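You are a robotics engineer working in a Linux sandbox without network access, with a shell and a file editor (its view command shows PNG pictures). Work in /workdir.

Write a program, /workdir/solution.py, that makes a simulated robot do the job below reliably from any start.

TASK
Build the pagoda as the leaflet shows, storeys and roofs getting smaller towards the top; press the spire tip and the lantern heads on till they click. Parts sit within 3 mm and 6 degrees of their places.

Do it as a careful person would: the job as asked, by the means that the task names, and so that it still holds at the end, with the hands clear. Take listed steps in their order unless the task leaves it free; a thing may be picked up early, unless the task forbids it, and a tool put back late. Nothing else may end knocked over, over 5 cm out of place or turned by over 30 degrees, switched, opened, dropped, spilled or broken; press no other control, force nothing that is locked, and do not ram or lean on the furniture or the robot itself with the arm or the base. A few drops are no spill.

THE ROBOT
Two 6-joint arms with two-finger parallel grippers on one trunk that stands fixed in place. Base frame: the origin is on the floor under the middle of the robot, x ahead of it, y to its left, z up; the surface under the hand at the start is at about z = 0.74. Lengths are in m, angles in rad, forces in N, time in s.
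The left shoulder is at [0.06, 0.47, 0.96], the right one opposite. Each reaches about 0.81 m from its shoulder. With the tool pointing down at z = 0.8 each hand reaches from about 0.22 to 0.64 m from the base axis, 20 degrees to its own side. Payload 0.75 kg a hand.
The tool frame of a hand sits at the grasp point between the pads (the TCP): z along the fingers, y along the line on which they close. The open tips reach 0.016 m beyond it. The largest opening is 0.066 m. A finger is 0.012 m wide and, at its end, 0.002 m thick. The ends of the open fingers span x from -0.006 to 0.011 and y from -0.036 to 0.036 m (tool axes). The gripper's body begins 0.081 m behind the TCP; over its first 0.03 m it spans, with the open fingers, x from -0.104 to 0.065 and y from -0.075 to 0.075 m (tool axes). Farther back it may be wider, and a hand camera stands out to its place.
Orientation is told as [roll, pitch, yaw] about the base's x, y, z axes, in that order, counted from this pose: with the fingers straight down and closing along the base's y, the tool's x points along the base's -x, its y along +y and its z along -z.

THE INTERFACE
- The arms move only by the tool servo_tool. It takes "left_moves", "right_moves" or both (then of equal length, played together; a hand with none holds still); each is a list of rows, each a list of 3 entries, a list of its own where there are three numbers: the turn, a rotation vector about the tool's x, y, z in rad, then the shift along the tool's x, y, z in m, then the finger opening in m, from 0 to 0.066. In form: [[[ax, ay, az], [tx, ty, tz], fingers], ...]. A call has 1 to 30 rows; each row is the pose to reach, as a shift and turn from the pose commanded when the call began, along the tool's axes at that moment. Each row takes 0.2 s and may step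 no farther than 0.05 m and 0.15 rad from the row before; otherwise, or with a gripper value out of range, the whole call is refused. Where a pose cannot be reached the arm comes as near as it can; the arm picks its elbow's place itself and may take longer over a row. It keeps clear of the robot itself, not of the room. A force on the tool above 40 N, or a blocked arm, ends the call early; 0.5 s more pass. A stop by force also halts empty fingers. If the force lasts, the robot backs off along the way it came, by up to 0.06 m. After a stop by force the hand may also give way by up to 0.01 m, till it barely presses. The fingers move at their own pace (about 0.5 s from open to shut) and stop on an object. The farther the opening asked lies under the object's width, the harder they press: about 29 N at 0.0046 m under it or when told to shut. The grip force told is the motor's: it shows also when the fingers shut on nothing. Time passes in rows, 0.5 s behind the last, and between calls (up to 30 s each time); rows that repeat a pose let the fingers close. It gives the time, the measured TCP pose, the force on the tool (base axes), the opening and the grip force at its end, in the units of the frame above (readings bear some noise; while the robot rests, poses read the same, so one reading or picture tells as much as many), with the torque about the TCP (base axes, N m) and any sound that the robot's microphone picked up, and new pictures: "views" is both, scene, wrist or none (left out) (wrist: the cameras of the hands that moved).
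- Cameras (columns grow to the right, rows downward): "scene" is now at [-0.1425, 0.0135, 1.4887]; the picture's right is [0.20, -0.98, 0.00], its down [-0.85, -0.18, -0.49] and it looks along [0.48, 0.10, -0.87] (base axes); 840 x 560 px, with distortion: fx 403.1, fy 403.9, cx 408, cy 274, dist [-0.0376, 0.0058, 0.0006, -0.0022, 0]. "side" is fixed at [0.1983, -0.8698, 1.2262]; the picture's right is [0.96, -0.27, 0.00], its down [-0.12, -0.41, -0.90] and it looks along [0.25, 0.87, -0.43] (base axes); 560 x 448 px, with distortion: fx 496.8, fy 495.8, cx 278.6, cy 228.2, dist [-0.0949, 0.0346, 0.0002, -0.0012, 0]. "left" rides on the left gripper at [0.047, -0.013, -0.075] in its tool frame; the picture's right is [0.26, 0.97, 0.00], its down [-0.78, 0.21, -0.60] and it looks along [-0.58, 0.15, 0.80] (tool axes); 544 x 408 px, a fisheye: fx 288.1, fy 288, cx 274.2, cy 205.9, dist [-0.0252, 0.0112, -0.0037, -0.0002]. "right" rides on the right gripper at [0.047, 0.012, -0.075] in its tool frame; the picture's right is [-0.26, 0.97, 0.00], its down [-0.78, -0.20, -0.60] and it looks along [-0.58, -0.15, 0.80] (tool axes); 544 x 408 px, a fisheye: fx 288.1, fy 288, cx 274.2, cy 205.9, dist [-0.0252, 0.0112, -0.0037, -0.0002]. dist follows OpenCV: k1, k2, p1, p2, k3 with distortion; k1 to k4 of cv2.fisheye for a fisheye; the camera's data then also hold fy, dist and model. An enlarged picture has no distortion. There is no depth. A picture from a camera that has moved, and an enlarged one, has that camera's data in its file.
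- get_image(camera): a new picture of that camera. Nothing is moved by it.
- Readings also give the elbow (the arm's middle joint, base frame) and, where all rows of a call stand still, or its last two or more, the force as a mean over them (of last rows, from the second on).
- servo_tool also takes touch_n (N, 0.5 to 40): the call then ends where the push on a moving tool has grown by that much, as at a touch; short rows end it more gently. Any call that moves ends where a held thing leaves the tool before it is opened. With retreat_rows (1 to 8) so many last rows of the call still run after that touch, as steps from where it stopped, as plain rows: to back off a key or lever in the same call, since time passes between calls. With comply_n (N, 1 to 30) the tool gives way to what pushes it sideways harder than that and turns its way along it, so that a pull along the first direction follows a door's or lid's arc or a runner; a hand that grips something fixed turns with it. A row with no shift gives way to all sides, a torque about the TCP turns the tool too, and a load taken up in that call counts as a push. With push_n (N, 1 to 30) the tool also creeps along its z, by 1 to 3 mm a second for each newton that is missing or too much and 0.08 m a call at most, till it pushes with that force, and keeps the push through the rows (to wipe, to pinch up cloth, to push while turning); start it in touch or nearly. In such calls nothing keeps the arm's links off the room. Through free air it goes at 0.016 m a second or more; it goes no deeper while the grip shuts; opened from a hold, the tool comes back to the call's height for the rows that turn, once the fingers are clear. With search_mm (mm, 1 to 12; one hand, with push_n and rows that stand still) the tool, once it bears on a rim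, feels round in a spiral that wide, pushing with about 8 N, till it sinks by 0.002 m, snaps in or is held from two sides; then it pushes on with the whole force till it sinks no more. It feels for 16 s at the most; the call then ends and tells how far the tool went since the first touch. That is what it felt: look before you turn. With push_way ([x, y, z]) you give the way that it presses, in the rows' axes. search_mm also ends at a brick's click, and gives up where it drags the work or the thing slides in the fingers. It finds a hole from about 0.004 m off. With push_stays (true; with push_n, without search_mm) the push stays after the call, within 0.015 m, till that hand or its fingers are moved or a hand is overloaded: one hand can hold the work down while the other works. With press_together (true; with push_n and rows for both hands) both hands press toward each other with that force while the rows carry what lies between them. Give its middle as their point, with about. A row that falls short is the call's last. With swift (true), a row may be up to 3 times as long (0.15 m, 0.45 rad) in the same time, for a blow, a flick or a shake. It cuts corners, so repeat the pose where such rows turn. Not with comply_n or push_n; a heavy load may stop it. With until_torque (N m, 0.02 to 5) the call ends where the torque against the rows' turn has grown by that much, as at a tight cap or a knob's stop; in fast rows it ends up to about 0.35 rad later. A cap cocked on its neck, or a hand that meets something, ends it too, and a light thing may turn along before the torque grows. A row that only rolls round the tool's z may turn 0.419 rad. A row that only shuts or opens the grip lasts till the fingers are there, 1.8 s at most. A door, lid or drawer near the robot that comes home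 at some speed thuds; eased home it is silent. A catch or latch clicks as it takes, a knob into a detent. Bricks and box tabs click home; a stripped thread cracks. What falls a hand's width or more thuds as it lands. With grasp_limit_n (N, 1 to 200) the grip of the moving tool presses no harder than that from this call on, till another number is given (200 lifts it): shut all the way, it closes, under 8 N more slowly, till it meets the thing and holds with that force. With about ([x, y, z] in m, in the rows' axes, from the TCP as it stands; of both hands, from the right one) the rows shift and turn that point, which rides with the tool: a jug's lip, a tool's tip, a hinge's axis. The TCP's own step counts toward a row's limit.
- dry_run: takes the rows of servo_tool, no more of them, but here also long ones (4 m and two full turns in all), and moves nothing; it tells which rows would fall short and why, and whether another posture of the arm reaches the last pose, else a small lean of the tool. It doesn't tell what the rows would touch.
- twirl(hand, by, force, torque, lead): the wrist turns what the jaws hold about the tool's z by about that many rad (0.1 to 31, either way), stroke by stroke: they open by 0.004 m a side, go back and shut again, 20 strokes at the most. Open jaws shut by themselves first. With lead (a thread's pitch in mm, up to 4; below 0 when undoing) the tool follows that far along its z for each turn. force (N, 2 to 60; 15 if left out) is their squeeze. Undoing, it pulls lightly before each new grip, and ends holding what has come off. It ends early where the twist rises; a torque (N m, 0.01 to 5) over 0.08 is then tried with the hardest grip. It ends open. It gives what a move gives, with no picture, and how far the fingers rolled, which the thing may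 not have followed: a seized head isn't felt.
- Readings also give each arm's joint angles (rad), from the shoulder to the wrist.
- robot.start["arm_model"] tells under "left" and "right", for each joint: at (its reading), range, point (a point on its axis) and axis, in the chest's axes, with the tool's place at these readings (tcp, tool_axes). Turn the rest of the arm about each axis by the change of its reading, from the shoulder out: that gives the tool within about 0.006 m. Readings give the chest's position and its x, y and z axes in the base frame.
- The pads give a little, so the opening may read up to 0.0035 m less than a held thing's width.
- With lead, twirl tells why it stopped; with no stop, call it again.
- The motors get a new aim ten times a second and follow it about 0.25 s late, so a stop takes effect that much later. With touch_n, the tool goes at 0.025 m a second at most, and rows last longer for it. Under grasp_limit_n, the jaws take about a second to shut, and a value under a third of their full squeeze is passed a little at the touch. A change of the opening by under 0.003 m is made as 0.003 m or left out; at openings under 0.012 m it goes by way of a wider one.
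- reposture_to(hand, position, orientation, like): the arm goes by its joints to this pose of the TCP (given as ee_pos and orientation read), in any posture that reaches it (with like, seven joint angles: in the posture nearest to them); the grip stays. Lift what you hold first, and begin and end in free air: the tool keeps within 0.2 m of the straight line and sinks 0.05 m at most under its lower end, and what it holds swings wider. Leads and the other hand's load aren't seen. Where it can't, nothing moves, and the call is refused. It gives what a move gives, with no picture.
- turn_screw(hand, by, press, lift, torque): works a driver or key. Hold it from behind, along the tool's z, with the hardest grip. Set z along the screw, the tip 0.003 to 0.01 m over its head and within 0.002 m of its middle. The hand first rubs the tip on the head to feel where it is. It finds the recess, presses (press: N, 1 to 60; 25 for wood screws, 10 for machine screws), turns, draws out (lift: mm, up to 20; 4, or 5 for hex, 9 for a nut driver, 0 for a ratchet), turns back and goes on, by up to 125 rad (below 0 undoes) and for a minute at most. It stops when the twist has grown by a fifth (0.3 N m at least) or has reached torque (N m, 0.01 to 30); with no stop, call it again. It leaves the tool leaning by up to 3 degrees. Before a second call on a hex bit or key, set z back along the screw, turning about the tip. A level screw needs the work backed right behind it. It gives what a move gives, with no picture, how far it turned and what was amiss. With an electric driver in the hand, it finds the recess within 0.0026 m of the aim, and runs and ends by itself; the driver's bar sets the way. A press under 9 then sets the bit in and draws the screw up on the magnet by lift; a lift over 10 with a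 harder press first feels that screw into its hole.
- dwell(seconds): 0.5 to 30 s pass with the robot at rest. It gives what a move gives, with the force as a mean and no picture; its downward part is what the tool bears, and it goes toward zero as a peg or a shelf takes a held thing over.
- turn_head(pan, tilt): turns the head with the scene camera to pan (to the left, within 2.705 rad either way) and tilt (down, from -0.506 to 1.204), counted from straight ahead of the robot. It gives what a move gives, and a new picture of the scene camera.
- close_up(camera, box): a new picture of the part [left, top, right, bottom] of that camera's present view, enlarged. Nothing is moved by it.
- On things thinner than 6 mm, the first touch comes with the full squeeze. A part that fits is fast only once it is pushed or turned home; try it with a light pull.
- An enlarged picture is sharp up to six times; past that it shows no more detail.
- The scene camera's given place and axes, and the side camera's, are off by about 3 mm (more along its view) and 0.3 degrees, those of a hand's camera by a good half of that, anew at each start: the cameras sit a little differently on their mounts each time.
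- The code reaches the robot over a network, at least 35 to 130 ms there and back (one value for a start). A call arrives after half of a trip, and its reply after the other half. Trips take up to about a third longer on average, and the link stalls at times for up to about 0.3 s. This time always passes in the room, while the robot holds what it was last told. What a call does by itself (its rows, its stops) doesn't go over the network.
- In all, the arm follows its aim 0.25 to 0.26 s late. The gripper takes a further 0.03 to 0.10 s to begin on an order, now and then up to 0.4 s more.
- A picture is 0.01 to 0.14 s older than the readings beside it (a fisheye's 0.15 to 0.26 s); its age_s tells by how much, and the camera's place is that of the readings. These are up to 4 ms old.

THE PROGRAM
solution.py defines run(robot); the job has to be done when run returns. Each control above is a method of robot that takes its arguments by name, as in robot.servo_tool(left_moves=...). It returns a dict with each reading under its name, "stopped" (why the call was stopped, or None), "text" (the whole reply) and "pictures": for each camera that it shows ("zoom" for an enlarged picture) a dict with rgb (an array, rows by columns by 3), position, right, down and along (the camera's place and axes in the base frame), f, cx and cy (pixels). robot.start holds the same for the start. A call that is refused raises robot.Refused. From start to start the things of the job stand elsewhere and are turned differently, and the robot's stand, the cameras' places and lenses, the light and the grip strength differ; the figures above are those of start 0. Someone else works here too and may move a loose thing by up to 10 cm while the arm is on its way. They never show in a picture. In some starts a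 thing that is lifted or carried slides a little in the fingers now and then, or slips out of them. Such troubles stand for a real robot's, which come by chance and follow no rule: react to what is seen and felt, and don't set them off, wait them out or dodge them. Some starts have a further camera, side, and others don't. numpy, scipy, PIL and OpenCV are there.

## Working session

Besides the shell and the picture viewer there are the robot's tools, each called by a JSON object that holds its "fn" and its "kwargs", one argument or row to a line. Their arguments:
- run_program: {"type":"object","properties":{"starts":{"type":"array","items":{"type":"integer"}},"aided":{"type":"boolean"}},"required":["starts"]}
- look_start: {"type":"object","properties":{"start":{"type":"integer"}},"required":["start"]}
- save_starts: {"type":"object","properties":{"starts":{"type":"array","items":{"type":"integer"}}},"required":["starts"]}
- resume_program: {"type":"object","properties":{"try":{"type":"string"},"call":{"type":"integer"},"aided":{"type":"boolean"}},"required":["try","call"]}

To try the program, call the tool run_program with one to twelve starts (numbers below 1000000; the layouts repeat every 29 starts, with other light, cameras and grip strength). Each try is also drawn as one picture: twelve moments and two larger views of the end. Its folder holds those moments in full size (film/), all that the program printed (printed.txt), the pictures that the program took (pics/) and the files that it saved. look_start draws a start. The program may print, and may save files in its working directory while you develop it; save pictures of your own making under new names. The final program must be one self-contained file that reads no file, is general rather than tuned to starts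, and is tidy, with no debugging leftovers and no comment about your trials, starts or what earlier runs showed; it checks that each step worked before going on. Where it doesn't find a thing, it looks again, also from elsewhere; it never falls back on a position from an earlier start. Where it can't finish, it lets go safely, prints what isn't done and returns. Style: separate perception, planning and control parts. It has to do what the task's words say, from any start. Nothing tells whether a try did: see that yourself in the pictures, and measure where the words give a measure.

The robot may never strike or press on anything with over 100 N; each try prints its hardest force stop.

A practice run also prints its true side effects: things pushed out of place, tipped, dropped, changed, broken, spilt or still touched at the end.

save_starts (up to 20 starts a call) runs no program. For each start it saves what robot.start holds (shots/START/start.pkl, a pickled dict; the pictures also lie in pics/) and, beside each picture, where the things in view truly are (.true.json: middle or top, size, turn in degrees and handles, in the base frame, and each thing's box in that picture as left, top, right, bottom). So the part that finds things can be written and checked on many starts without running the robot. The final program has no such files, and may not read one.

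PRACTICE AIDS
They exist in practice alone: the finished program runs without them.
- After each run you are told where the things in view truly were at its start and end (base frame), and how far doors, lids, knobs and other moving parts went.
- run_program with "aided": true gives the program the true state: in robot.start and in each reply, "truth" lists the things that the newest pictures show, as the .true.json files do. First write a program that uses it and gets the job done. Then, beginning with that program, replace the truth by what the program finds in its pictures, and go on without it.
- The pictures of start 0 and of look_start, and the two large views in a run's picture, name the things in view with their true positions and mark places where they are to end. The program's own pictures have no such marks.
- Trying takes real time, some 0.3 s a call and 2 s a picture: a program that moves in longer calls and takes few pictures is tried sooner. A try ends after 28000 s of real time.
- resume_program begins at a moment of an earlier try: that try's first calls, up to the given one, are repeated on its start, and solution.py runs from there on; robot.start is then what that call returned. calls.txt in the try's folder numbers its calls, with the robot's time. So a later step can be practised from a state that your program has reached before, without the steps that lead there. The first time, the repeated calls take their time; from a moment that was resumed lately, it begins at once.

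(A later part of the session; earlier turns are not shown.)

```bash
mkdir -p /workdir/dev; cd /workdir; cat > solution.py <<'E'
import numpy as np, cv2, pickle
from scipy.spatial.transform import Rotation as Rot
def proj(p,X):
    d=np.array(X)-p['position']
    x,y,z=d@p['right'],d@p['down'],d@p['along']
    return p['cx']+p['f']*x/z,p['cy']+p['f']*y/z
def run(robot):
    n=8
    r=robot.servo_tool(left_moves=[[[0,0,0],[0,0.38*(i+1)/10,0],0.066] for i in range(10)],right_moves=[[[0,0,0],[0,-0.2*(i+1)/10,0],0.066] for i in range(10)],views='none')
    print(r['text'])
    r=robot.turn_head(pan=0.0,tilt=0.8)
    print(r['text'])
    p=r['pictures']['scene']
    u,v=proj(p,[0.72,0.02,0.87])
    print(u,v)
    def cu(u,v,w,h):
        r=robot.close_up(camera='scene',box=[int(u-w/2),int(v-h/2),int(u+w/2),int(v+h/2)])
        print(r['text'], {k:(v if k!='rgb' else v.shape) for k,v in r['pictures']['zoom'].items()})
    cu(u,v,260,200)
    for du in (-50,50):
        for dv in (-40,40):
            cu(u+du,v+dv,140,93)
    for X in ([0.4,0.02,0.76],[0.35,-0.22,0.76],[0.52,-0.25,0.76],[0.42,0.3,0.76],[0.42,-0.33,0.76]):
        u,v=proj(p,X)
        cu(u,v,140,93)
E
```

```text
(no output)
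```

{"fn": "run_program", "kwargs": {
  "starts": [0],
  "aided": true
}}

```text
start 0: the program ran to its end; ended at 5 s after 12 calls; force stops 0; side effects: none; picture: runs/004_start0/film.png
truly, at the start (base frame, m): pagoda base middle [0.401, 0.021, 0.76], turned 69.0 degrees; stone stairs middle [0.33, -0.15, 0.761], turned -90.0 degrees; first storey middle [0.55, -0.32, 0.758], turned -90.0 degrees; first roof middle [0.581, 0.22, 0.762], turned 17.0 degrees; second storey middle [0.475, -0.15, 0.758], turned -90.0 degrees; second roof middle [0.418, 0.208, 0.762], turned -90.0 degrees; third storey middle [0.597, -0.413, 0.752], turned -47.0 degrees; third roof middle [0.595, 0.362, 0.762], turned -2.0 degrees; fourth storey middle [0.543, -0.207, 0.758], turned -92.0 degrees; fourth roof middle [0.331, 0.44, 0.757], turned -36.0 degrees; fifth storey middle [0.695, -0.262, 0.752], turned -74.0 degrees; fifth roof middle [0.452, 0.385, 0.765], turned -65.0 degrees; spire middle [0.475, -0.325, 0.777], turned -90.0 degrees; spire ring middle [0.302, -0.193, 0.752], turned 103.0 degrees; spire ring middle [0.461, -0.403, 0.746], turned -48.0 degrees; spire ring middle [0.425, -0.257, 0.752], turned 98.0 degrees
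truly, at the end (base frame, m): pagoda base middle [0.401, 0.021, 0.76], turned 69.0 degrees; stone stairs middle [0.33, -0.15, 0.761], turned -90.0 degrees; first storey middle [0.55, -0.32, 0.758], turned -90.0 degrees; first roof middle [0.581, 0.22, 0.762], turned 17.0 degrees; second storey middle [0.475, -0.15, 0.758], turned -90.0 degrees; second roof middle [0.418, 0.208, 0.762], turned -90.0 degrees; third storey middle [0.597, -0.413, 0.752], turned -47.0 degrees; third roof middle [0.595, 0.362, 0.762], turned -2.0 degrees; fourth storey middle [0.543, -0.207, 0.758], turned -92.0 degrees; fourth roof middle [0.331, 0.44, 0.757], turned -36.0 degrees; fifth storey middle [0.695, -0.262, 0.752], turned -74.0 degrees; fifth roof middle [0.452, 0.385, 0.765], turned -65.0 degrees; spire middle [0.475, -0.325, 0.777], turned -90.0 degrees; spire ring middle [0.302, -0.193, 0.752], turned 103.0 degrees; spire ring middle [0.461, -0.403, 0.746], turned -48.0 degrees; spire ring middle [0.425, -0.257, 0.752], turned 98.0 degrees
sition': array([-1.2630e-01,  1.0000e-04,  1.5079e+00]), 'right': array([ 0.0012, -1.    ,  0.    ]), 'down': array([-0.7164, -0.0009, -0.6977]), 'along': array([ 0.6977,  0.0008, -0.7164]), 'f': 2412.0, 'cx': 767.9, 'cy': 417.3, 'age_s': 0.054, 'rgb': (564, 840, 3)}
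5.95 times; it has an f, cx and cy of its own {'position': array([-1.2630e-01,  1.0000e-04,  1.5079e+00]), 'right': array([ 0.0012, -1.    ,  0.    ]), 'down': array([-0.7164, -0.0009, -0.6977]), 'along': array([ 0.6977,  0.0008, -0.7164]), 'f': 2397.0, 'cx': 166.5, 'cy': 895.0, 'age_s': 0.043, 'rgb': (564, 840, 3)}
5.97 times; it has an f, cx and cy of its own {'position': array([-1.2630e-01,  1.0000e-04,  1.5079e+00]), 'right': array([ 0.0012, -1.    ,  0.    ]), 'down': array([-0.7164, -0.0009, -0.6977]), 'along': array([ 0.6977,  0.0008, -0.7164]), 'f': 2405.9, 'cx': 167.1, 'cy': 416.9, 'age_s': 0.046, 'rgb': (564, 840, 3)}
5.98 times; it has an f, cx and cy of its own {'position': array([-1.2630e-01,  1.0000e-04,  1.5079e+00]), 'right': array([ 0.0012, -1.    ,  0.    ]), 'down': array([-0.7164, -0.0009, -0.6977]), 'along': array([ 0.6977,  0.0008, -0.7164]), 'f': 2410.4, 'cx': 473.0, 'cy': -104.4, 'age_s': 0.026, 'rgb': (564, 840, 3)}
5.90 times; it has an f, cx and cy of its own {'position': array([-1.2630e-01,  1.0000e-04,  1.5079e+00]), 'right': array([ 0.0012, -1.    ,  0.    ]), 'down': array([-0.7164, -0.0009, -0.6977]), 'along': array([ 0.6977,  0.0008, -0.7164]), 'f': 2379.3, 'cx': -189.3, 'cy': -214.4, 'age_s': 0.026, 'rgb': (564, 840, 3)}
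5.92 times; it has an f, cx and cy of its own {'position': array([-1.2630e-01,  1.0000e-04,  1.5079e+00]), 'right': array([ 0.0012, -1.    ,  0.    ]), 'down': array([-0.7164, -0.0009, -0.6977]), 'along': array([ 0.6977,  0.0008, -0.7164]), 'f': 2388.1, 'cx': -190.0, 'cy': 141.9, 'age_s': 0.039, 'rgb': (564, 840, 3)}
5.94 times; it has an f, cx and cy of its own {'position': array([-1.2630e-01,  1.0000e-04,  1.5079e+00]), 'right': array([ 0.0012, -1.    ,  0.    ]), 'down': array([-0.7164, -0.0009, -0.6977]), 'along': array([ 0.6977,  0.0008, -0.7164]), 'f': 2392.5, 'cx': 1207.8, 'cy': -55.1, 'age_s': 0.042, 'rgb': (564, 840, 3)}
5.86 times; it has an f, cx and cy of its own {'position': array([-1.2630e-01,  1.0000e-04,  1.5079e+00]), 'right': array([ 0.0012, -1.    ,  0.    ]), 'down': array([-0.7164, -0.0009, -0.6977]), 'along': array([ 0.6977,  0.0008, -0.7164]), 'f': 2361.8, 'cx': -440.4, 'cy': -52.6, 'age_s': 0.022, 'rgb': (564, 840, 3)}
```

```bash
cd /workdir; ls runs/004_start0 runs/004_start0/pics; cat runs/004_start0/calls.txt; head -50 runs/004_start0/printed.txt
```

```text
runs/004_start0:
calls.txt
film
film.png
pics
printed.txt
solution.py

runs/004_start0/pics:
000_left.json
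000_left.png
000_right.json
000_right.png
000_scene.json
000_scene.png
000_side.json
000_side.png
002_scene.json
002_scene.png
003_zoom.json
003_zoom.png
004_zoom.json
004_zoom.png
005_zoom.json
005_zoom.png
006_zoom.json
006_zoom.png
007_zoom.json
007_zoom.png
008_zoom.json
008_zoom.png
009_zoom.json
009_zoom.png
010_zoom.json
010_zoom.png
011_zoom.json
011_zoom.png
012_zoom.json
012_zoom.png
1 2.6 s servo_tool
2 3.8 s turn_head
3 3.9 s close_up
4 4.0 s close_up
5 4.1 s close_up
6 4.2 s close_up
7 4.2 s close_up
8 4.3 s close_up
9 4.4 s close_up
10 4.5 s close_up
11 4.6 s close_up
12 4.7 s close_up
time: 2.6
left_ee_pos: [0.2917, 0.4136, 1.0546]
left_orientation: [0.002, 0.01, -0.004]
left_ft_force: [4.2, -1.8, 3.3]
left_moment: [-0.08, -0.02, 0.06]
left_grip_width: 0.066
left_grip_force: 0.0
left_joint angles: [0.239, -0.391, 0.0, 1.981, 0.002, 1.562, 0.236]
left_elbow: [0.0018, 0.4841, 1.2598]
right_ee_pos: [0.3309, -0.5457, 1.0352]
right_orientation: [-0.004, 0.024, 0.002]
right_ft_force: [-4.7, 1.8, -3.1]
right_moment: [0.01, 0.06, -0.07]
right_grip_width: 0.066
right_grip_force: 0.0
right_joint angles: [-0.267, -0.237, 0.0, 1.909, -0.009, 1.492, -0.269]
right_elbow: [0.0479, -0.4667, 1.266]
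left joints allow a turn about the tool's z of: [3.142, -2.793]
right joints allow a turn about the tool's z of: [3.316, -2.793]
chest position: [-0.0001, 0.0002, 0.96]
chest axes: [[1.0, 0.0, 0.0], [0.0, 1.0, 0.0], [0.0, 0.0, 1.0]]
head pan, tilt: [0.206, 1.059]
time: 3.8
left_ee_pos: [0.2914, 0.4137, 1.0544]
left_orientation: [0.002, 0.01, -0.005]
left_ft_force: [4.8, -2.2, 1.7]
left_moment: [0.0, 0.0, 0.08]
left_grip_width: 0.066
left_grip_force: 0.0
left_joint angles: [0.239, -0.391, 0.0, 1.983, 0.002, 1.562, 0.232]
left_elbow: [0.0018, 0.4841, 1.2598]
right_ee_pos: [0.3314, -0.5459, 1.0352]
right_orientation: [-0.002, 0.024, 0.004]
right_ft_force: [-3.7, 2.8, -3.0]
right_moment: [-0.03, 0.11, -0.08]
right_grip_width: 0.066
right_grip_force: 0.1
right_joint angles: [-0.267, -0.236, 0.0, 1.909, -0.009, 1.492, -0.271]
right_elbow: [0.0479, -0.4667, 1.266]
chest position: [-0.0001, 0.0002, 0.96]
chest axes: [[1.0, 0.0, 0.0], [0.0, 1.0, 0.0], [0.0, 0.0, 1.0]]
head pan, tilt: [0.002, 0.799]
400.7651077107924 211.88981543156714
2.80 times; it has an f, cx and cy of its own {'position': array([-1.2630e-01,  1.0000e-04,  1.5079e+00]), 'right': array([ 0.0012, -1.    ,  0.    ]), 'down': array([-0.7165, -0.0009, -0.6976]), 'along': array([ 0.6976,  0.0009, -0.7165]), 'f': 1127.9, 'cx': 441.4, 'cy': 460.5, 'age_s': 0.051, 'rgb': (564, 840, 3)}
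5.96 times; it has an f, cx and cy of its own {'position': array([-1.2630e-01,  1.0000e-04,  1.5079e+00]), 'right': array([ 0.0012, -1.    ,  0.    ]), 'down': array([-0.7164, -0.0009, -0.6977]), 'along': array([ 0.6977,  0.0008, -0.7164]), 'f': 2401.5, 'cx': 767.2, 'cy': 895.3, 'age_s': 0.04, 'rgb': (564, 840, 3)}
5.98 times; it has an f, cx and cy of its own {'position': array([-1.2630e-01,  1.0000e-04,  1.5079e+00]), 'right': array([ 0.0012, -1.    ,  0.    ]), 'down': array([-0.7164, -0.0009, -0.6977]), 'along': array([ 0.6977,  0.0008, -0.7164]), 'f': 2412.0, 'cx': 767.9, 'cy': 417.3, 'age_s': 0.054, 'rgb': (564, 840, 3)}
5.95 times; it has an f, cx and cy of its own {'position': array([-1.2630e-01,  1.0000e-04,  1.5079e+00]), 'right': array([ 0.0012, -1.    ,  0.    ]), 'down': array([-0.7164, -0.0009, -0.6977]), 'along': array([ 0.6977,  0.0008, -0.7164]), 'f': 2397.0, 'cx': 166.5, 'cy': 895.0, 'age_s': 0.043, 'rgb': (564, 840, 3)}
5.97 times; it has an f, cx and cy of its own {'position': array([-1.2630e-01,  1.0000e-04,  1.5079e+00]), 'right': array([ 0.0012, -1.    ,  0.    ]), 'down': array([-0.7164, -0.0009, -0.6977]), 'along': array([ 0.6977,  0.0008, -0.7164]), 'f': 2405.9, 'cx': 167.1, 'cy': 416.9, 'age_s': 0.046, 'rgb': (564, 840, 3)}
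5.98 times; it has an f, cx and cy of its own {'position': array([-1.2630e-01,  1.0000e-04,  1.5079e+00]), 'right': array([ 0.0012, -1.    ,  0.    ]), 'down': array([-0.7164, -0.0009, -0.6977]), 'along': array([ 0.6977,  0.0008, -0.7164]), 'f': 2410.4, 'cx': 473.0, 'cy': -104.4, 'age_s': 0.026, 'rgb': (564, 840, 3)}
5.90 times; it has an f, cx and cy of its own {'position': array([-1.2630e-01,  1.0000e-04,  1.5079e+00]), 'right': array([ 0.0012, -1.    ,  0.    ]), 'down': array([-0.7164, -0.0009, -0.6977]), 'along': array([ 0.6977,  0.0008, -0.7164]), 'f': 2379.3, 'cx': -189.3, 'cy': -214.4, 'age_s': 0.026, 'rgb': (564, 840, 3)}
```

View /workdir/runs/004_start0/pics/003_zoom.png

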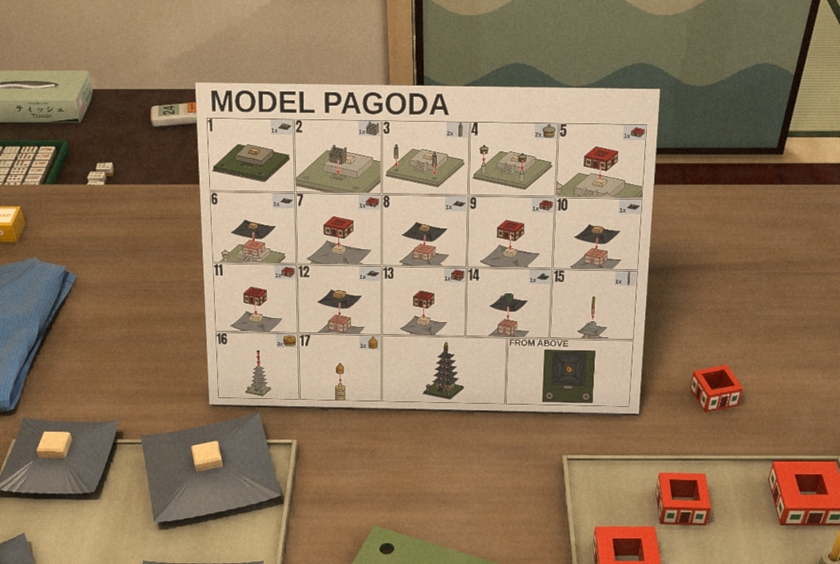

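```bash
cd /workdir; python3 - <<'E'
import cv2,numpy as np
L=lambda i:cv2.imread(f'runs/004_start0/pics/{i:03d}_zoom.png')
cv2.imwrite('pics/leaf.png',np.vstack([np.hstack([L(4),L(6)]),np.hstack([L(5),L(7)])]))
cv2.imwrite('pics/parts.png',np.vstack([np.hstack([L(8),L(9)]),np.hstack([L(11),L(10)])]))
E
```

```text
(no output)
```

View /workdir/pics/leaf.png

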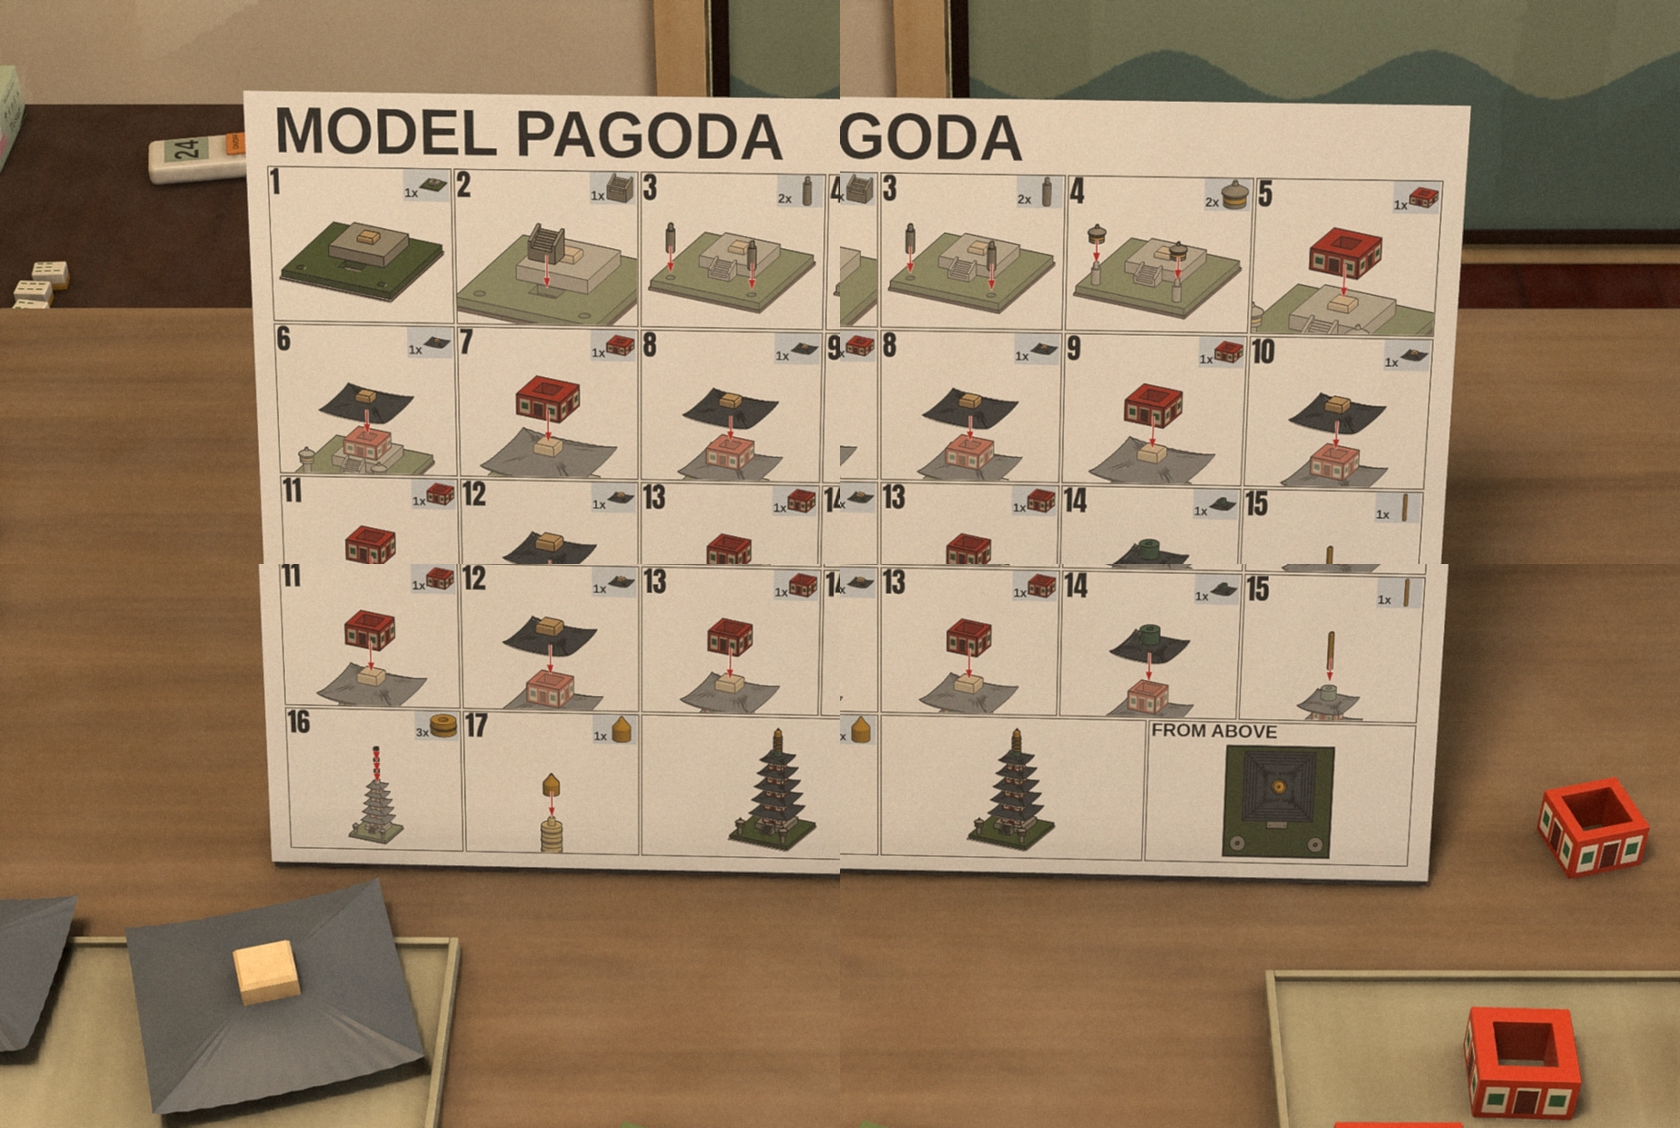

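View /workdir/pics/parts.png

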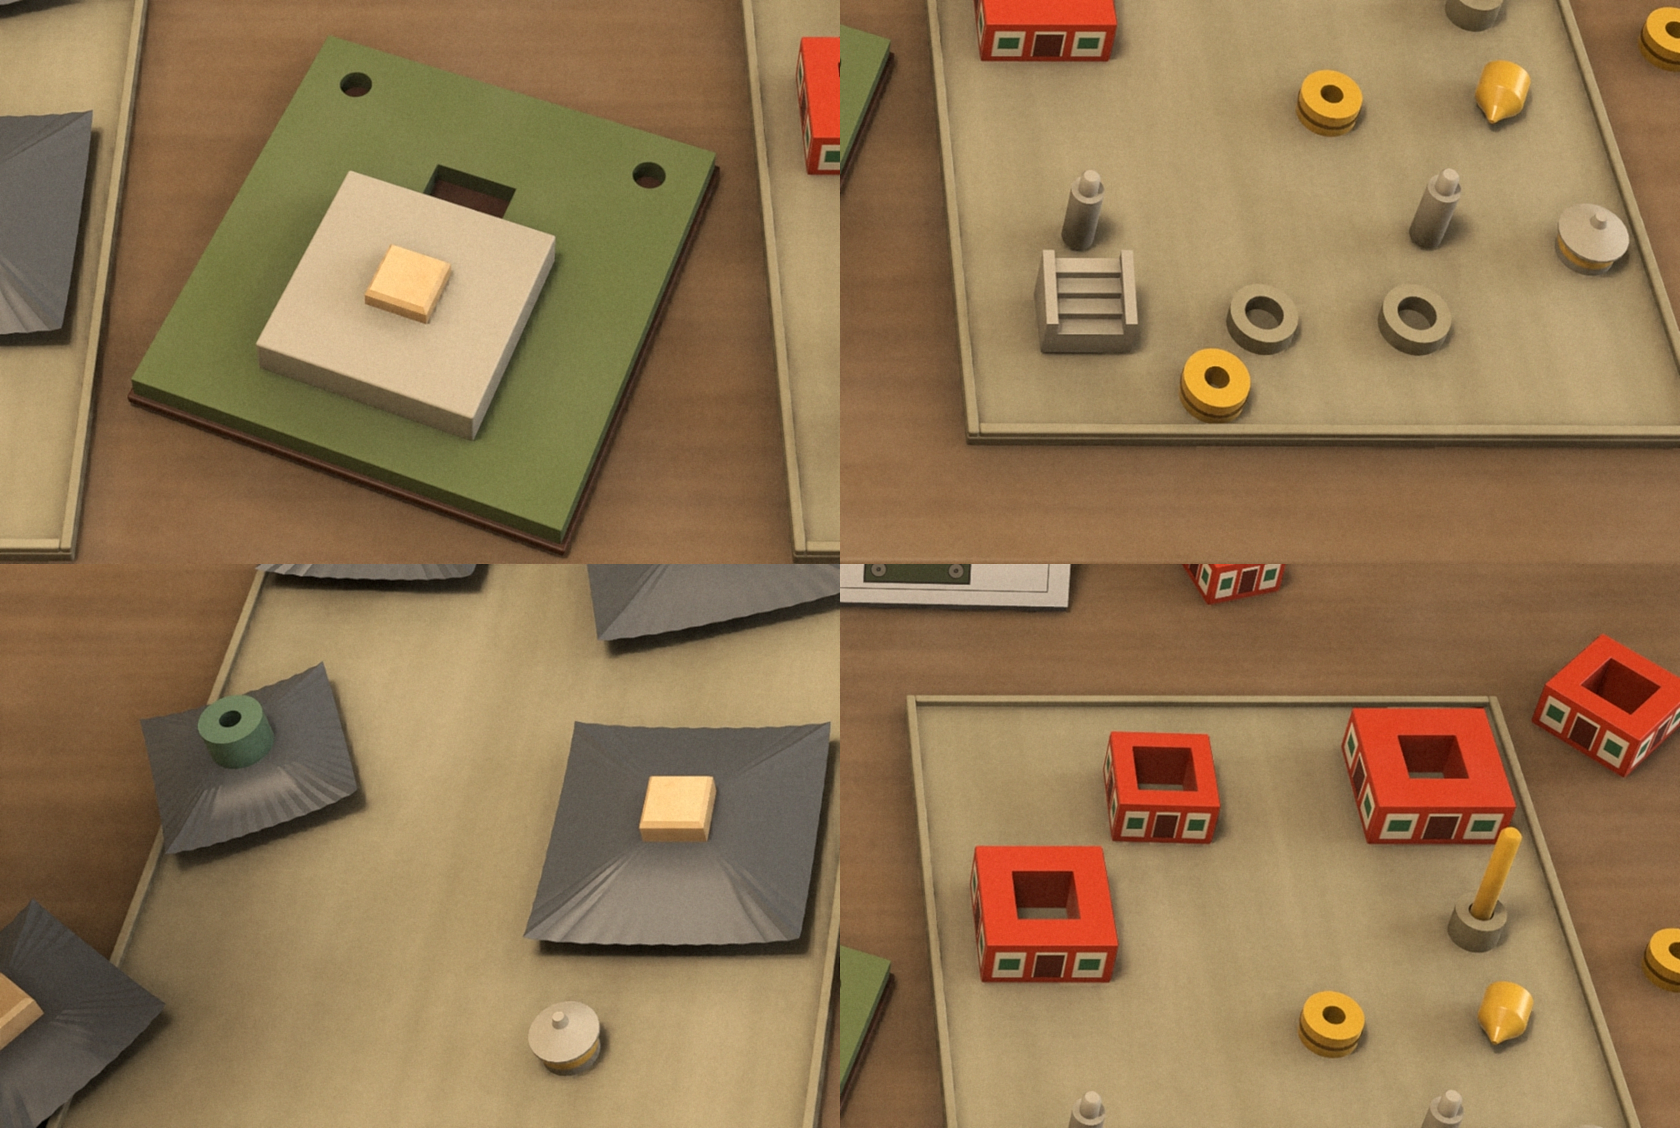

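```bash
cd /workdir; python3 - <<'E'
import json,glob,pickle,numpy as np
from collections import defaultdict
D=defaultdict(list)
for s in range(29):
    seen={}
    for f in glob.glob(f'shots/{s}/pics/*.true.json'):
        for t in json.load(open(f))['things']:
            seen[(t['name'],tuple(t['centre']))]=t
    for t in seen.values(): D[t['name']].append((s,t))
    st=pickle.load(open(f'shots/{s}/start.pkl','rb'))
    p=st['scene'] if 'scene' in st else st['pictures']['scene']
    print(s,list(st['pictures']),np.round(p['position'],2),p['f'],st['pictures']['left']['f'],st['left_ee_pos'],st['right_ee_pos'],[ (t['centre'][:2],t['yaw']) for t in seen.values() if t['name']=='pagoda base'])
for k,v in D.items():
    c=np.array([t['centre'] for s,t in v])
    print(k,len(v),c.min(0),c.max(0),sorted(set(tuple(t['size']) for s,t in v))[:3],'tilts',sorted(t['tilt'] for s,t in v if t['tilt']),'foot',sorted(set(t['foot_top_z'][0] for s,t in v)))
E
```

```text
0 ['scene', 'right', 'left', 'side'] [-0.14  0.01  1.49] 403.1 288.1 [0.2863, 0.0348, 1.0462] [0.3332, -0.3487, 1.037] [([0.401, 0.021], 69.0)]
1 ['scene', 'right', 'left', 'side'] [-0.14  0.01  1.49] 385.0 288.1 [0.3519, 0.0088, 0.9536] [0.4156, -0.4076, 1.0025] [([0.421, 0.079], 98.0)]
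2 ['scene', 'right', 'left', 'side'] [-0.13  0.02  1.51] 468.5 288.1 [0.2774, 0.0833, 1.0479] [0.4339, -0.3382, 1.0138] [([0.417, 0.104], -88.0)]
3 ['scene', 'right', 'left', 'side'] [-0.14  0.03  1.5 ] 348.0 288.1 [0.2753, 0.0908, 1.0664] [0.4052, -0.2259, 1.0062] [([0.398, 0.116], 10.0)]
4 ['scene', 'right', 'left', 'side'] [-0.14  0.01  1.49] 378.1 288.1 [0.3486, 0.0528, 0.955] [0.3601, -0.3038, 1.0153] [([0.435, 0.126], -1.0)]
5 ['scene', 'right', 'left', 'side'] [-0.13  0.01  1.5 ] 379.3 288.1 [0.3281, 0.1313, 1.0147] [0.3415, -0.2412, 1.0748] [([0.454, 0.11], -92.0)]
6 ['scene', 'right', 'left', 'side'] [-0.14  0.02  1.5 ] 464.6 288.1 [0.2859, 0.0437, 1.0421] [0.3296, -0.2569, 1.0263] [([0.421, 0.123], -84.0)]
7 ['scene', 'right', 'left', 'side'] [-0.13  0.02  1.5 ] 447.6 288.1 [0.3454, 0.0758, 1.0372] [0.3117, -0.1663, 1.0785] [([0.368, 0.184], -94.0)]
8 ['scene', 'right', 'left', 'side'] [-0.14  0.02  1.49] 398.5 288.1 [0.3305, 0.1248, 0.9977] [0.388, -0.1505, 0.9542] [([0.38, 0.265], -85.0)]
9 ['scene', 'right', 'left', 'side'] [-0.14  0.01  1.49] 447.3 288.1 [0.3514, 0.0249, 0.9544] [0.4555, -0.3679, 1.0147] [([0.439, 0.107], 86.0)]
10 ['scene', 'right', 'left', 'side'] [-0.14  0.02  1.49] 471.7 288.1 [0.33, 0.1267, 1.041] [0.3625, -0.2066, 1.0287] [([0.373, 0.177], -105.0)]
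11 ['scene', 'right', 'left', 'side'] [-0.13  0.02  1.51] 431.8 288.1 [0.285, 0.0506, 1.0515] [0.3498, -0.2293, 1.0667] [([0.413, 0.086], 79.0)]
12 ['scene', 'right', 'left', 'side'] [-0.15  0.03  1.49] 372.7 288.1 [0.3529, 0.2243, 1.0385] [0.3363, -0.1041, 0.9958] [([0.413, 0.245], -90.0)]
13 ['scene', 'right', 'left', 'side'] [-0.13 -0.    1.5 ] 447.2 288.1 [0.352, 0.01, 0.9529] [0.3282, -0.3064, 1.0572] [([0.455, 0.009], -96.0)]
14 ['scene', 'right', 'left', 'side'] [-0.13  0.    1.5 ] 359.0 288.1 [0.3388, 0.0997, 1.0208] [0.3628, -0.2068, 1.0426] [([0.462, 0.19], -82.0)]
15 ['scene', 'right', 'left', 'side'] [-0.13  0.03  1.5 ] 438.7 288.1 [0.3818, 0.2549, 1.0184] [0.3461, -0.0624, 1.0185] [([0.448, 0.328], -86.0)]
16 ['scene', 'right', 'left', 'side'] [-0.14  0.02  1.49] 457.8 288.1 [0.3496, 0.0436, 0.996] [0.4193, -0.3237, 0.9901] [([0.515, 0.087], -91.0)]
17 ['scene', 'right', 'left', 'side'] [-0.15  0.01  1.49] 385.9 288.1 [0.3951, 0.2487, 1.0365] [0.3345, -0.111, 1.0075] [([0.374, 0.255], -93.0)]
18 ['scene', 'right', 'left', 'side'] [-0.14  0.01  1.5 ] 428.3 288.1 [0.3411, 0.0915, 1.0234] [0.3897, -0.3247, 1.0668] [([0.413, 0.111], -83.0)]
19 ['scene', 'right', 'left', 'side'] [-0.13  0.02  1.51] 417.3 288.1 [0.3354, 0.1127, 0.9964] [0.359, -0.2132, 1.0038] [([0.444, 0.106], -96.0)]
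20 ['scene', 'right', 'left', 'side'] [-0.13  0.02  1.51] 459.8 288.1 [0.2789, 0.0775, 1.0569] [0.3467, -0.2333, 1.0864] [([0.473, 0.06], -175.0)]
21 ['scene', 'right', 'left', 'side'] [-0.12 -0.    1.51] 377.6 288.1 [0.3405, 0.0935, 1.0354] [0.3573, -0.2153, 0.9966] [([0.458, 0.122], 90.0)]
22 ['scene', 'right', 'left', 'side'] [-0.13  0.01  1.51] 387.2 288.1 [0.3397, 0.0977, 1.0416] [0.4049, -0.2395, 1.0195] [([0.435, 0.161], -92.0)]
23 ['scene', 'right', 'left', 'side'] [-0.14 -0.    1.49] 388.7 288.1 [0.3515, 0.0283, 0.9794] [0.4191, -0.3554, 1.0178] [([0.384, 0.058], -85.0)]
24 ['scene', 'right', 'left', 'side'] [-0.14  0.03  1.5 ] 379.2 288.1 [0.3387, 0.0996, 0.9921] [0.3242, -0.1397, 1.0126] [([0.405, 0.164], -83.0)]
25 ['scene', 'right', 'left', 'side'] [-0.14  0.02  1.49] 460.7 288.1 [0.3171, 0.1582, 1.0673] [0.271, -0.1006, 1.0682] [([0.455, 0.221], -95.0)]
26 ['scene', 'right', 'left', 'side'] [-0.13  0.04  1.51] 364.8 288.1 [0.3427, 0.0862, 1.0162] [0.3073, -0.1748, 1.0542] [([0.46, 0.17], -90.0)]
27 ['scene', 'right', 'left', 'side'] [-0.13  0.02  1.5 ] 443.5 288.1 [0.3501, 0.0379, 0.9879] [0.4573, -0.3131, 0.9759] [([0.424, 0.065], -95.0)]
28 ['scene', 'right', 'left', 'side'] [-0.13  0.02  1.5 ] 431.0 288.1 [0.3498, 0.0353, 0.9544] [0.4569, -0.3451, 1.02] [([0.499, 0.06], 177.0)]
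pagoda base 29 [0.368 0.009 0.76 ] [0.515 0.328 0.76 ] [(0.17, 0.18, 0.04)] tilts [] foot [0.74]
stone stairs 29 [ 0.261 -0.359  0.755] [0.453 0.155 0.761] [(0.032, 0.024, 0.031)] tilts [] foot [0.74, 0.746]
first storey 29 [ 0.5   -0.32   0.752] [ 0.718 -0.018  0.758] [(0.056, 0.056, 0.024)] tilts [] foot [0.74, 0.746]
first roof 29 [0.5   0.203 0.762] [0.607 0.52  0.762] [(0.112, 0.112, 0.032)] tilts [] foot [0.746]
second storey 29 [ 0.392 -0.314  0.752] [0.57  0.132 0.758] [(0.051, 0.051, 0.024)] tilts [] foot [0.74, 0.746]
second roof 29 [0.321 0.198 0.762] [0.473 0.541 0.762] [(0.102, 0.102, 0.032)] tilts [] foot [0.746]
third storey 29 [ 0.294 -0.413  0.752] [0.614 0.03  0.758] [(0.046, 0.046, 0.024)] tilts [] foot [0.74, 0.746]
third roof 29 [0.511 0.349 0.756] [0.729 0.653 0.762] [(0.092, 0.092, 0.032)] tilts [3, 5] foot [0.737, 0.738, 0.74, 0.746]
fourth storey 29 [ 0.491 -0.213  0.752] [0.676 0.135 0.758] [(0.041, 0.041, 0.024)] tilts [] foot [0.74, 0.746]
fourth roof 29 [0.271 0.325 0.757] [0.381 0.68  0.762] [(0.082, 0.082, 0.032)] tilts [2, 3, 4, 5] foot [0.737, 0.738, 0.746]
fifth storey 29 [ 0.496 -0.268  0.752] [0.708 0.074 0.758] [(0.036, 0.036, 0.024)] tilts [] foot [0.74, 0.746]
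fifth roof 29 [0.384 0.348 0.759] [0.524 0.747 0.765] [(0.072, 0.072, 0.038)] tilts [3, 3, 3, 3, 3, 3] foot [0.738, 0.739, 0.74, 0.746]
spire 29 [ 0.425 -0.325  0.777] [ 0.525 -0.022  0.777] [(0.008, 0.008, 0.062)] tilts [] foot [0.746]
spire ring 87 [ 0.263 -0.404  0.746] [0.576 0.154 0.752] [(0.023, 0.023, 0.012)] tilts [] foot [0.74, 0.746]
```

```bash
cd /workdir; python3 - <<'E'
import json,glob,pickle,numpy as np
for s in range(29):
    seen={}
    for f in glob.glob(f'shots/{s}/pics/*.true.json'):
        for t in json.load(open(f))['things']:
            seen[(t['name'],tuple(t['centre']))]=t
    out=[]
    for t in seen.values():
        c=np.array(t['centre'][:2]); l=np.linalg.norm(c-[.06,.47]); r=np.linalg.norm(c-[.06,-.47])
        n=t['name'].replace('first ','1').replace('second ','2').replace('third ','3').replace('fourth ','4').replace('fifth ','5').replace('storey','S').replace('roof','R').replace('spire ring','rg').replace('pagoda ','').replace('stone ','')
        if 'R' in n: 
            if l>0.6: out.append(f'{n}:L{l*100:.0f}')
        elif n=='base': out.insert(0,f'{n}:{l*100:.0f}/{r*100:.0f}')
        else: out.append(f'{n}:{l*100:.0f}/{r*100:.0f}'+('!' if min(l,r)>0.7 else ''))
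    print(s,' '.join(out))
E
```

```text
0 base:56/60 stairs:68/42 1S:93/51 2S:75/52 3S:103/54 4S:83/55 5S:97/67 spire:90/44 rg:71/37 rg:96/41 rg:81/42
1 base:53/66 stairs:62/43 1S:93/57 2S:68/52 3S:96/49 4S:87/64 5S:79/52 spire:83/41 rg:64/47 rg:69/44 rg:87/47
2 base:51/68 stairs:67/50 1S:85/55 2S:67/59 3S:75/56 4S:71/65 5S:90/69 spire:81/48 rg:64/47 rg:62/55 rg:83/36
3 base:49/68 stairs:60/52 1S:84/57 2S:68/60 3S:94/57 4S:71/67 5S:85/71! spire:80/50 rg:62/56 rg:69/52 rg:74/55
4 base:51/70 stairs:62/47 1S:85/55 2S:67/59 3S:95/58 4S:87/65 5S:77/64 spire:81/48 rg:73/59 rg:68/47 rg:75/43
5 base:53/70 stairs:87/43 1S:85/55 2S:62/55 3S:73/53 4S:73/64 5S:92/69 spire:81/48 rg:59/50 rg:81/27 rg:83/39
6 base:50/69 stairs:57/50 1S:89/68 2S:67/50 3S:72/55 4S:71/64 5S:77/59 spire:80/47 rg:61/54 rg:80/30 rg:70/46
7 base:42/72 stairs:54/48 1S:75/56 2S:89/54 3S:83/43 4S:85/70 5S:68/60 spire:74/47 rg:59/48 rg:60/59 rg:68/54
8 base:38/80 stairs:47/59 1S:77/68 2S:71/46 3S:59/61 4S:57/72 5S:63/68 spire:66/54 rg:48/67 rg:51/59 rg:57/47
9 base:52/69 stairs:61/49 1S:77/59 2S:94/53 3S:73/53 3R:L67 4S:71/65 5S:87/66 spire:81/48 rg:60/46 rg:69/50 rg:78/44
10 base:43/72 stairs:52/52 1S:83/68 2S:60/60 3S:84/47 4S:66/63 5S:74/59 spire:74/47 rg:58/54 rg:68/36 rg:64/43
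11 base:52/66 stairs:65/46 1S:89/53 2S:71/56 3S:78/50 4S:92/67 5S:78/59 spire:85/46 rg:66/50 rg:71/45 rg:92/44
12 base:42/80 stairs:43/61 1S:70/59 2S:52/68 3S:56/61 4S:57/72 5S:64/68 spire:66/54 rg:50/61 rg:77/56 rg:53/54
13 base:61/62 stairs:68/42 1S:93/51 2S:76/50 3S:101/50 4S:82/58 5S:98/68 spire:90/44 rg:71/47 rg:96/40 rg:86/46
14 base:49/77 stairs:56/56 1S:81/57 2S:63/63 3S:69/57 4S:68/68 5S:75/65 spire:77/51 rg:88/53 rg:63/54 rg:81/44
15 base:41/89 stairs:42/68 1S:70/67 2S:54/73 3S:63/43 3R:L66 4S:61/79 5S:65/75 spire:65/61 rg:47/71 rg:49/65 rg:72/58
16 base:59/72 stairs:65/50 1S:92/57 2S:74/60 3S:80/55 4S:79/66 5S:84/60 spire:88/50 rg:75/39 rg:71/51 rg:78/47
17 base:38/79 stairs:44/59 1S:68/62 2S:52/68 3S:58/61 4S:61/67 5S:75/71! spire:66/54 rg:47/64 rg:53/60 rg:56/54
18 base:50/68 stairs:60/47 1S:85/55 2S:67/59 3S:73/53 4S:88/69 5S:76/60 spire:81/48 rg:62/54 rg:67/48 rg:78/44
19 base:53/69 stairs:59/52 1S:89/65 2S:67/59 3S:73/53 4S:83/67 5S:77/62 spire:81/48 rg:65/54 rg:69/48 rg:79/44
20 base:58/67 stairs:66/50 1S:95/71! 2S:69/55 3S:78/50 4S:75/61 5S:89/56 spire:85/46 rg:79/31 rg:71/43 rg:92/43
21 base:53/71 stairs:60/46 1S:85/55 2S:67/59 3S:73/53 4S:87/70 5S:76/61 spire:81/48 rg:62/54 rg:68/46 rg:72/42
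22 base:49/73 stairs:76/34 1S:80/58 2S:62/63 3S:69/57 4S:68/68 5S:74/65 spire:76/51 rg:81/39 rg:60/59 rg:65/51
23 base:52/62 stairs:86/27 1S:84/56 2S:71/56 3S:66/44 3R:L61 4S:90/65 5S:79/62 spire:85/46 rg:75/51 rg:72/47 rg:76/39
24 base:46/72 stairs:52/52 1S:78/53 2S:60/60 3S:66/53 4S:65/62 5S:80/64 spire:74/47 rg:80/40 rg:60/51 rg:65/47
25 base:47/80 stairs:75/40 1S:77/60 2S:58/67 3S:65/60 4S:65/71 5S:78/72! spire:73/54 rg:54/62 rg:49/59 rg:64/50
26 base:50/75 stairs:57/49 1S:80/57 2S:62/63 3S:66/55 3R:L64 4S:74/62 5S:85/68 spire:76/51 rg:58/57 rg:89/56 rg:72/52
27 base:54/65 stairs:68/44 1S:96/70 2S:71/56 3S:93/44 3R:L60 4S:75/61 5S:80/57 spire:85/46 rg:86/27 rg:71/46 rg:85/42
28 base:60/69 stairs:73/41 1S:92/58 2S:74/59 3S:78/55 4S:83/62 5S:94/68 spire:88/50 rg:69/54 rg:76/50 rg:83/50
```

```bash
cd /workdir; python3 - <<'E'
import cv2,numpy as np
ims=[cv2.imread(f'/workdir/shots/{i}/pics/000_scene.png') for i in (15,17,20,28)]
cv2.imwrite('pics/m.png',np.vstack([np.hstack(ims[k:k+2]) for k in (0,2)]))
ims=[cv2.imread(f'/workdir/shots/{i}/pics/000_side.png') for i in (1,4,15,17,20,28)]
cv2.imwrite('pics/m2.png',np.vstack([np.hstack(ims[k:k+3]) for k in (0,3)]))
E
```

```text
(no output)
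```

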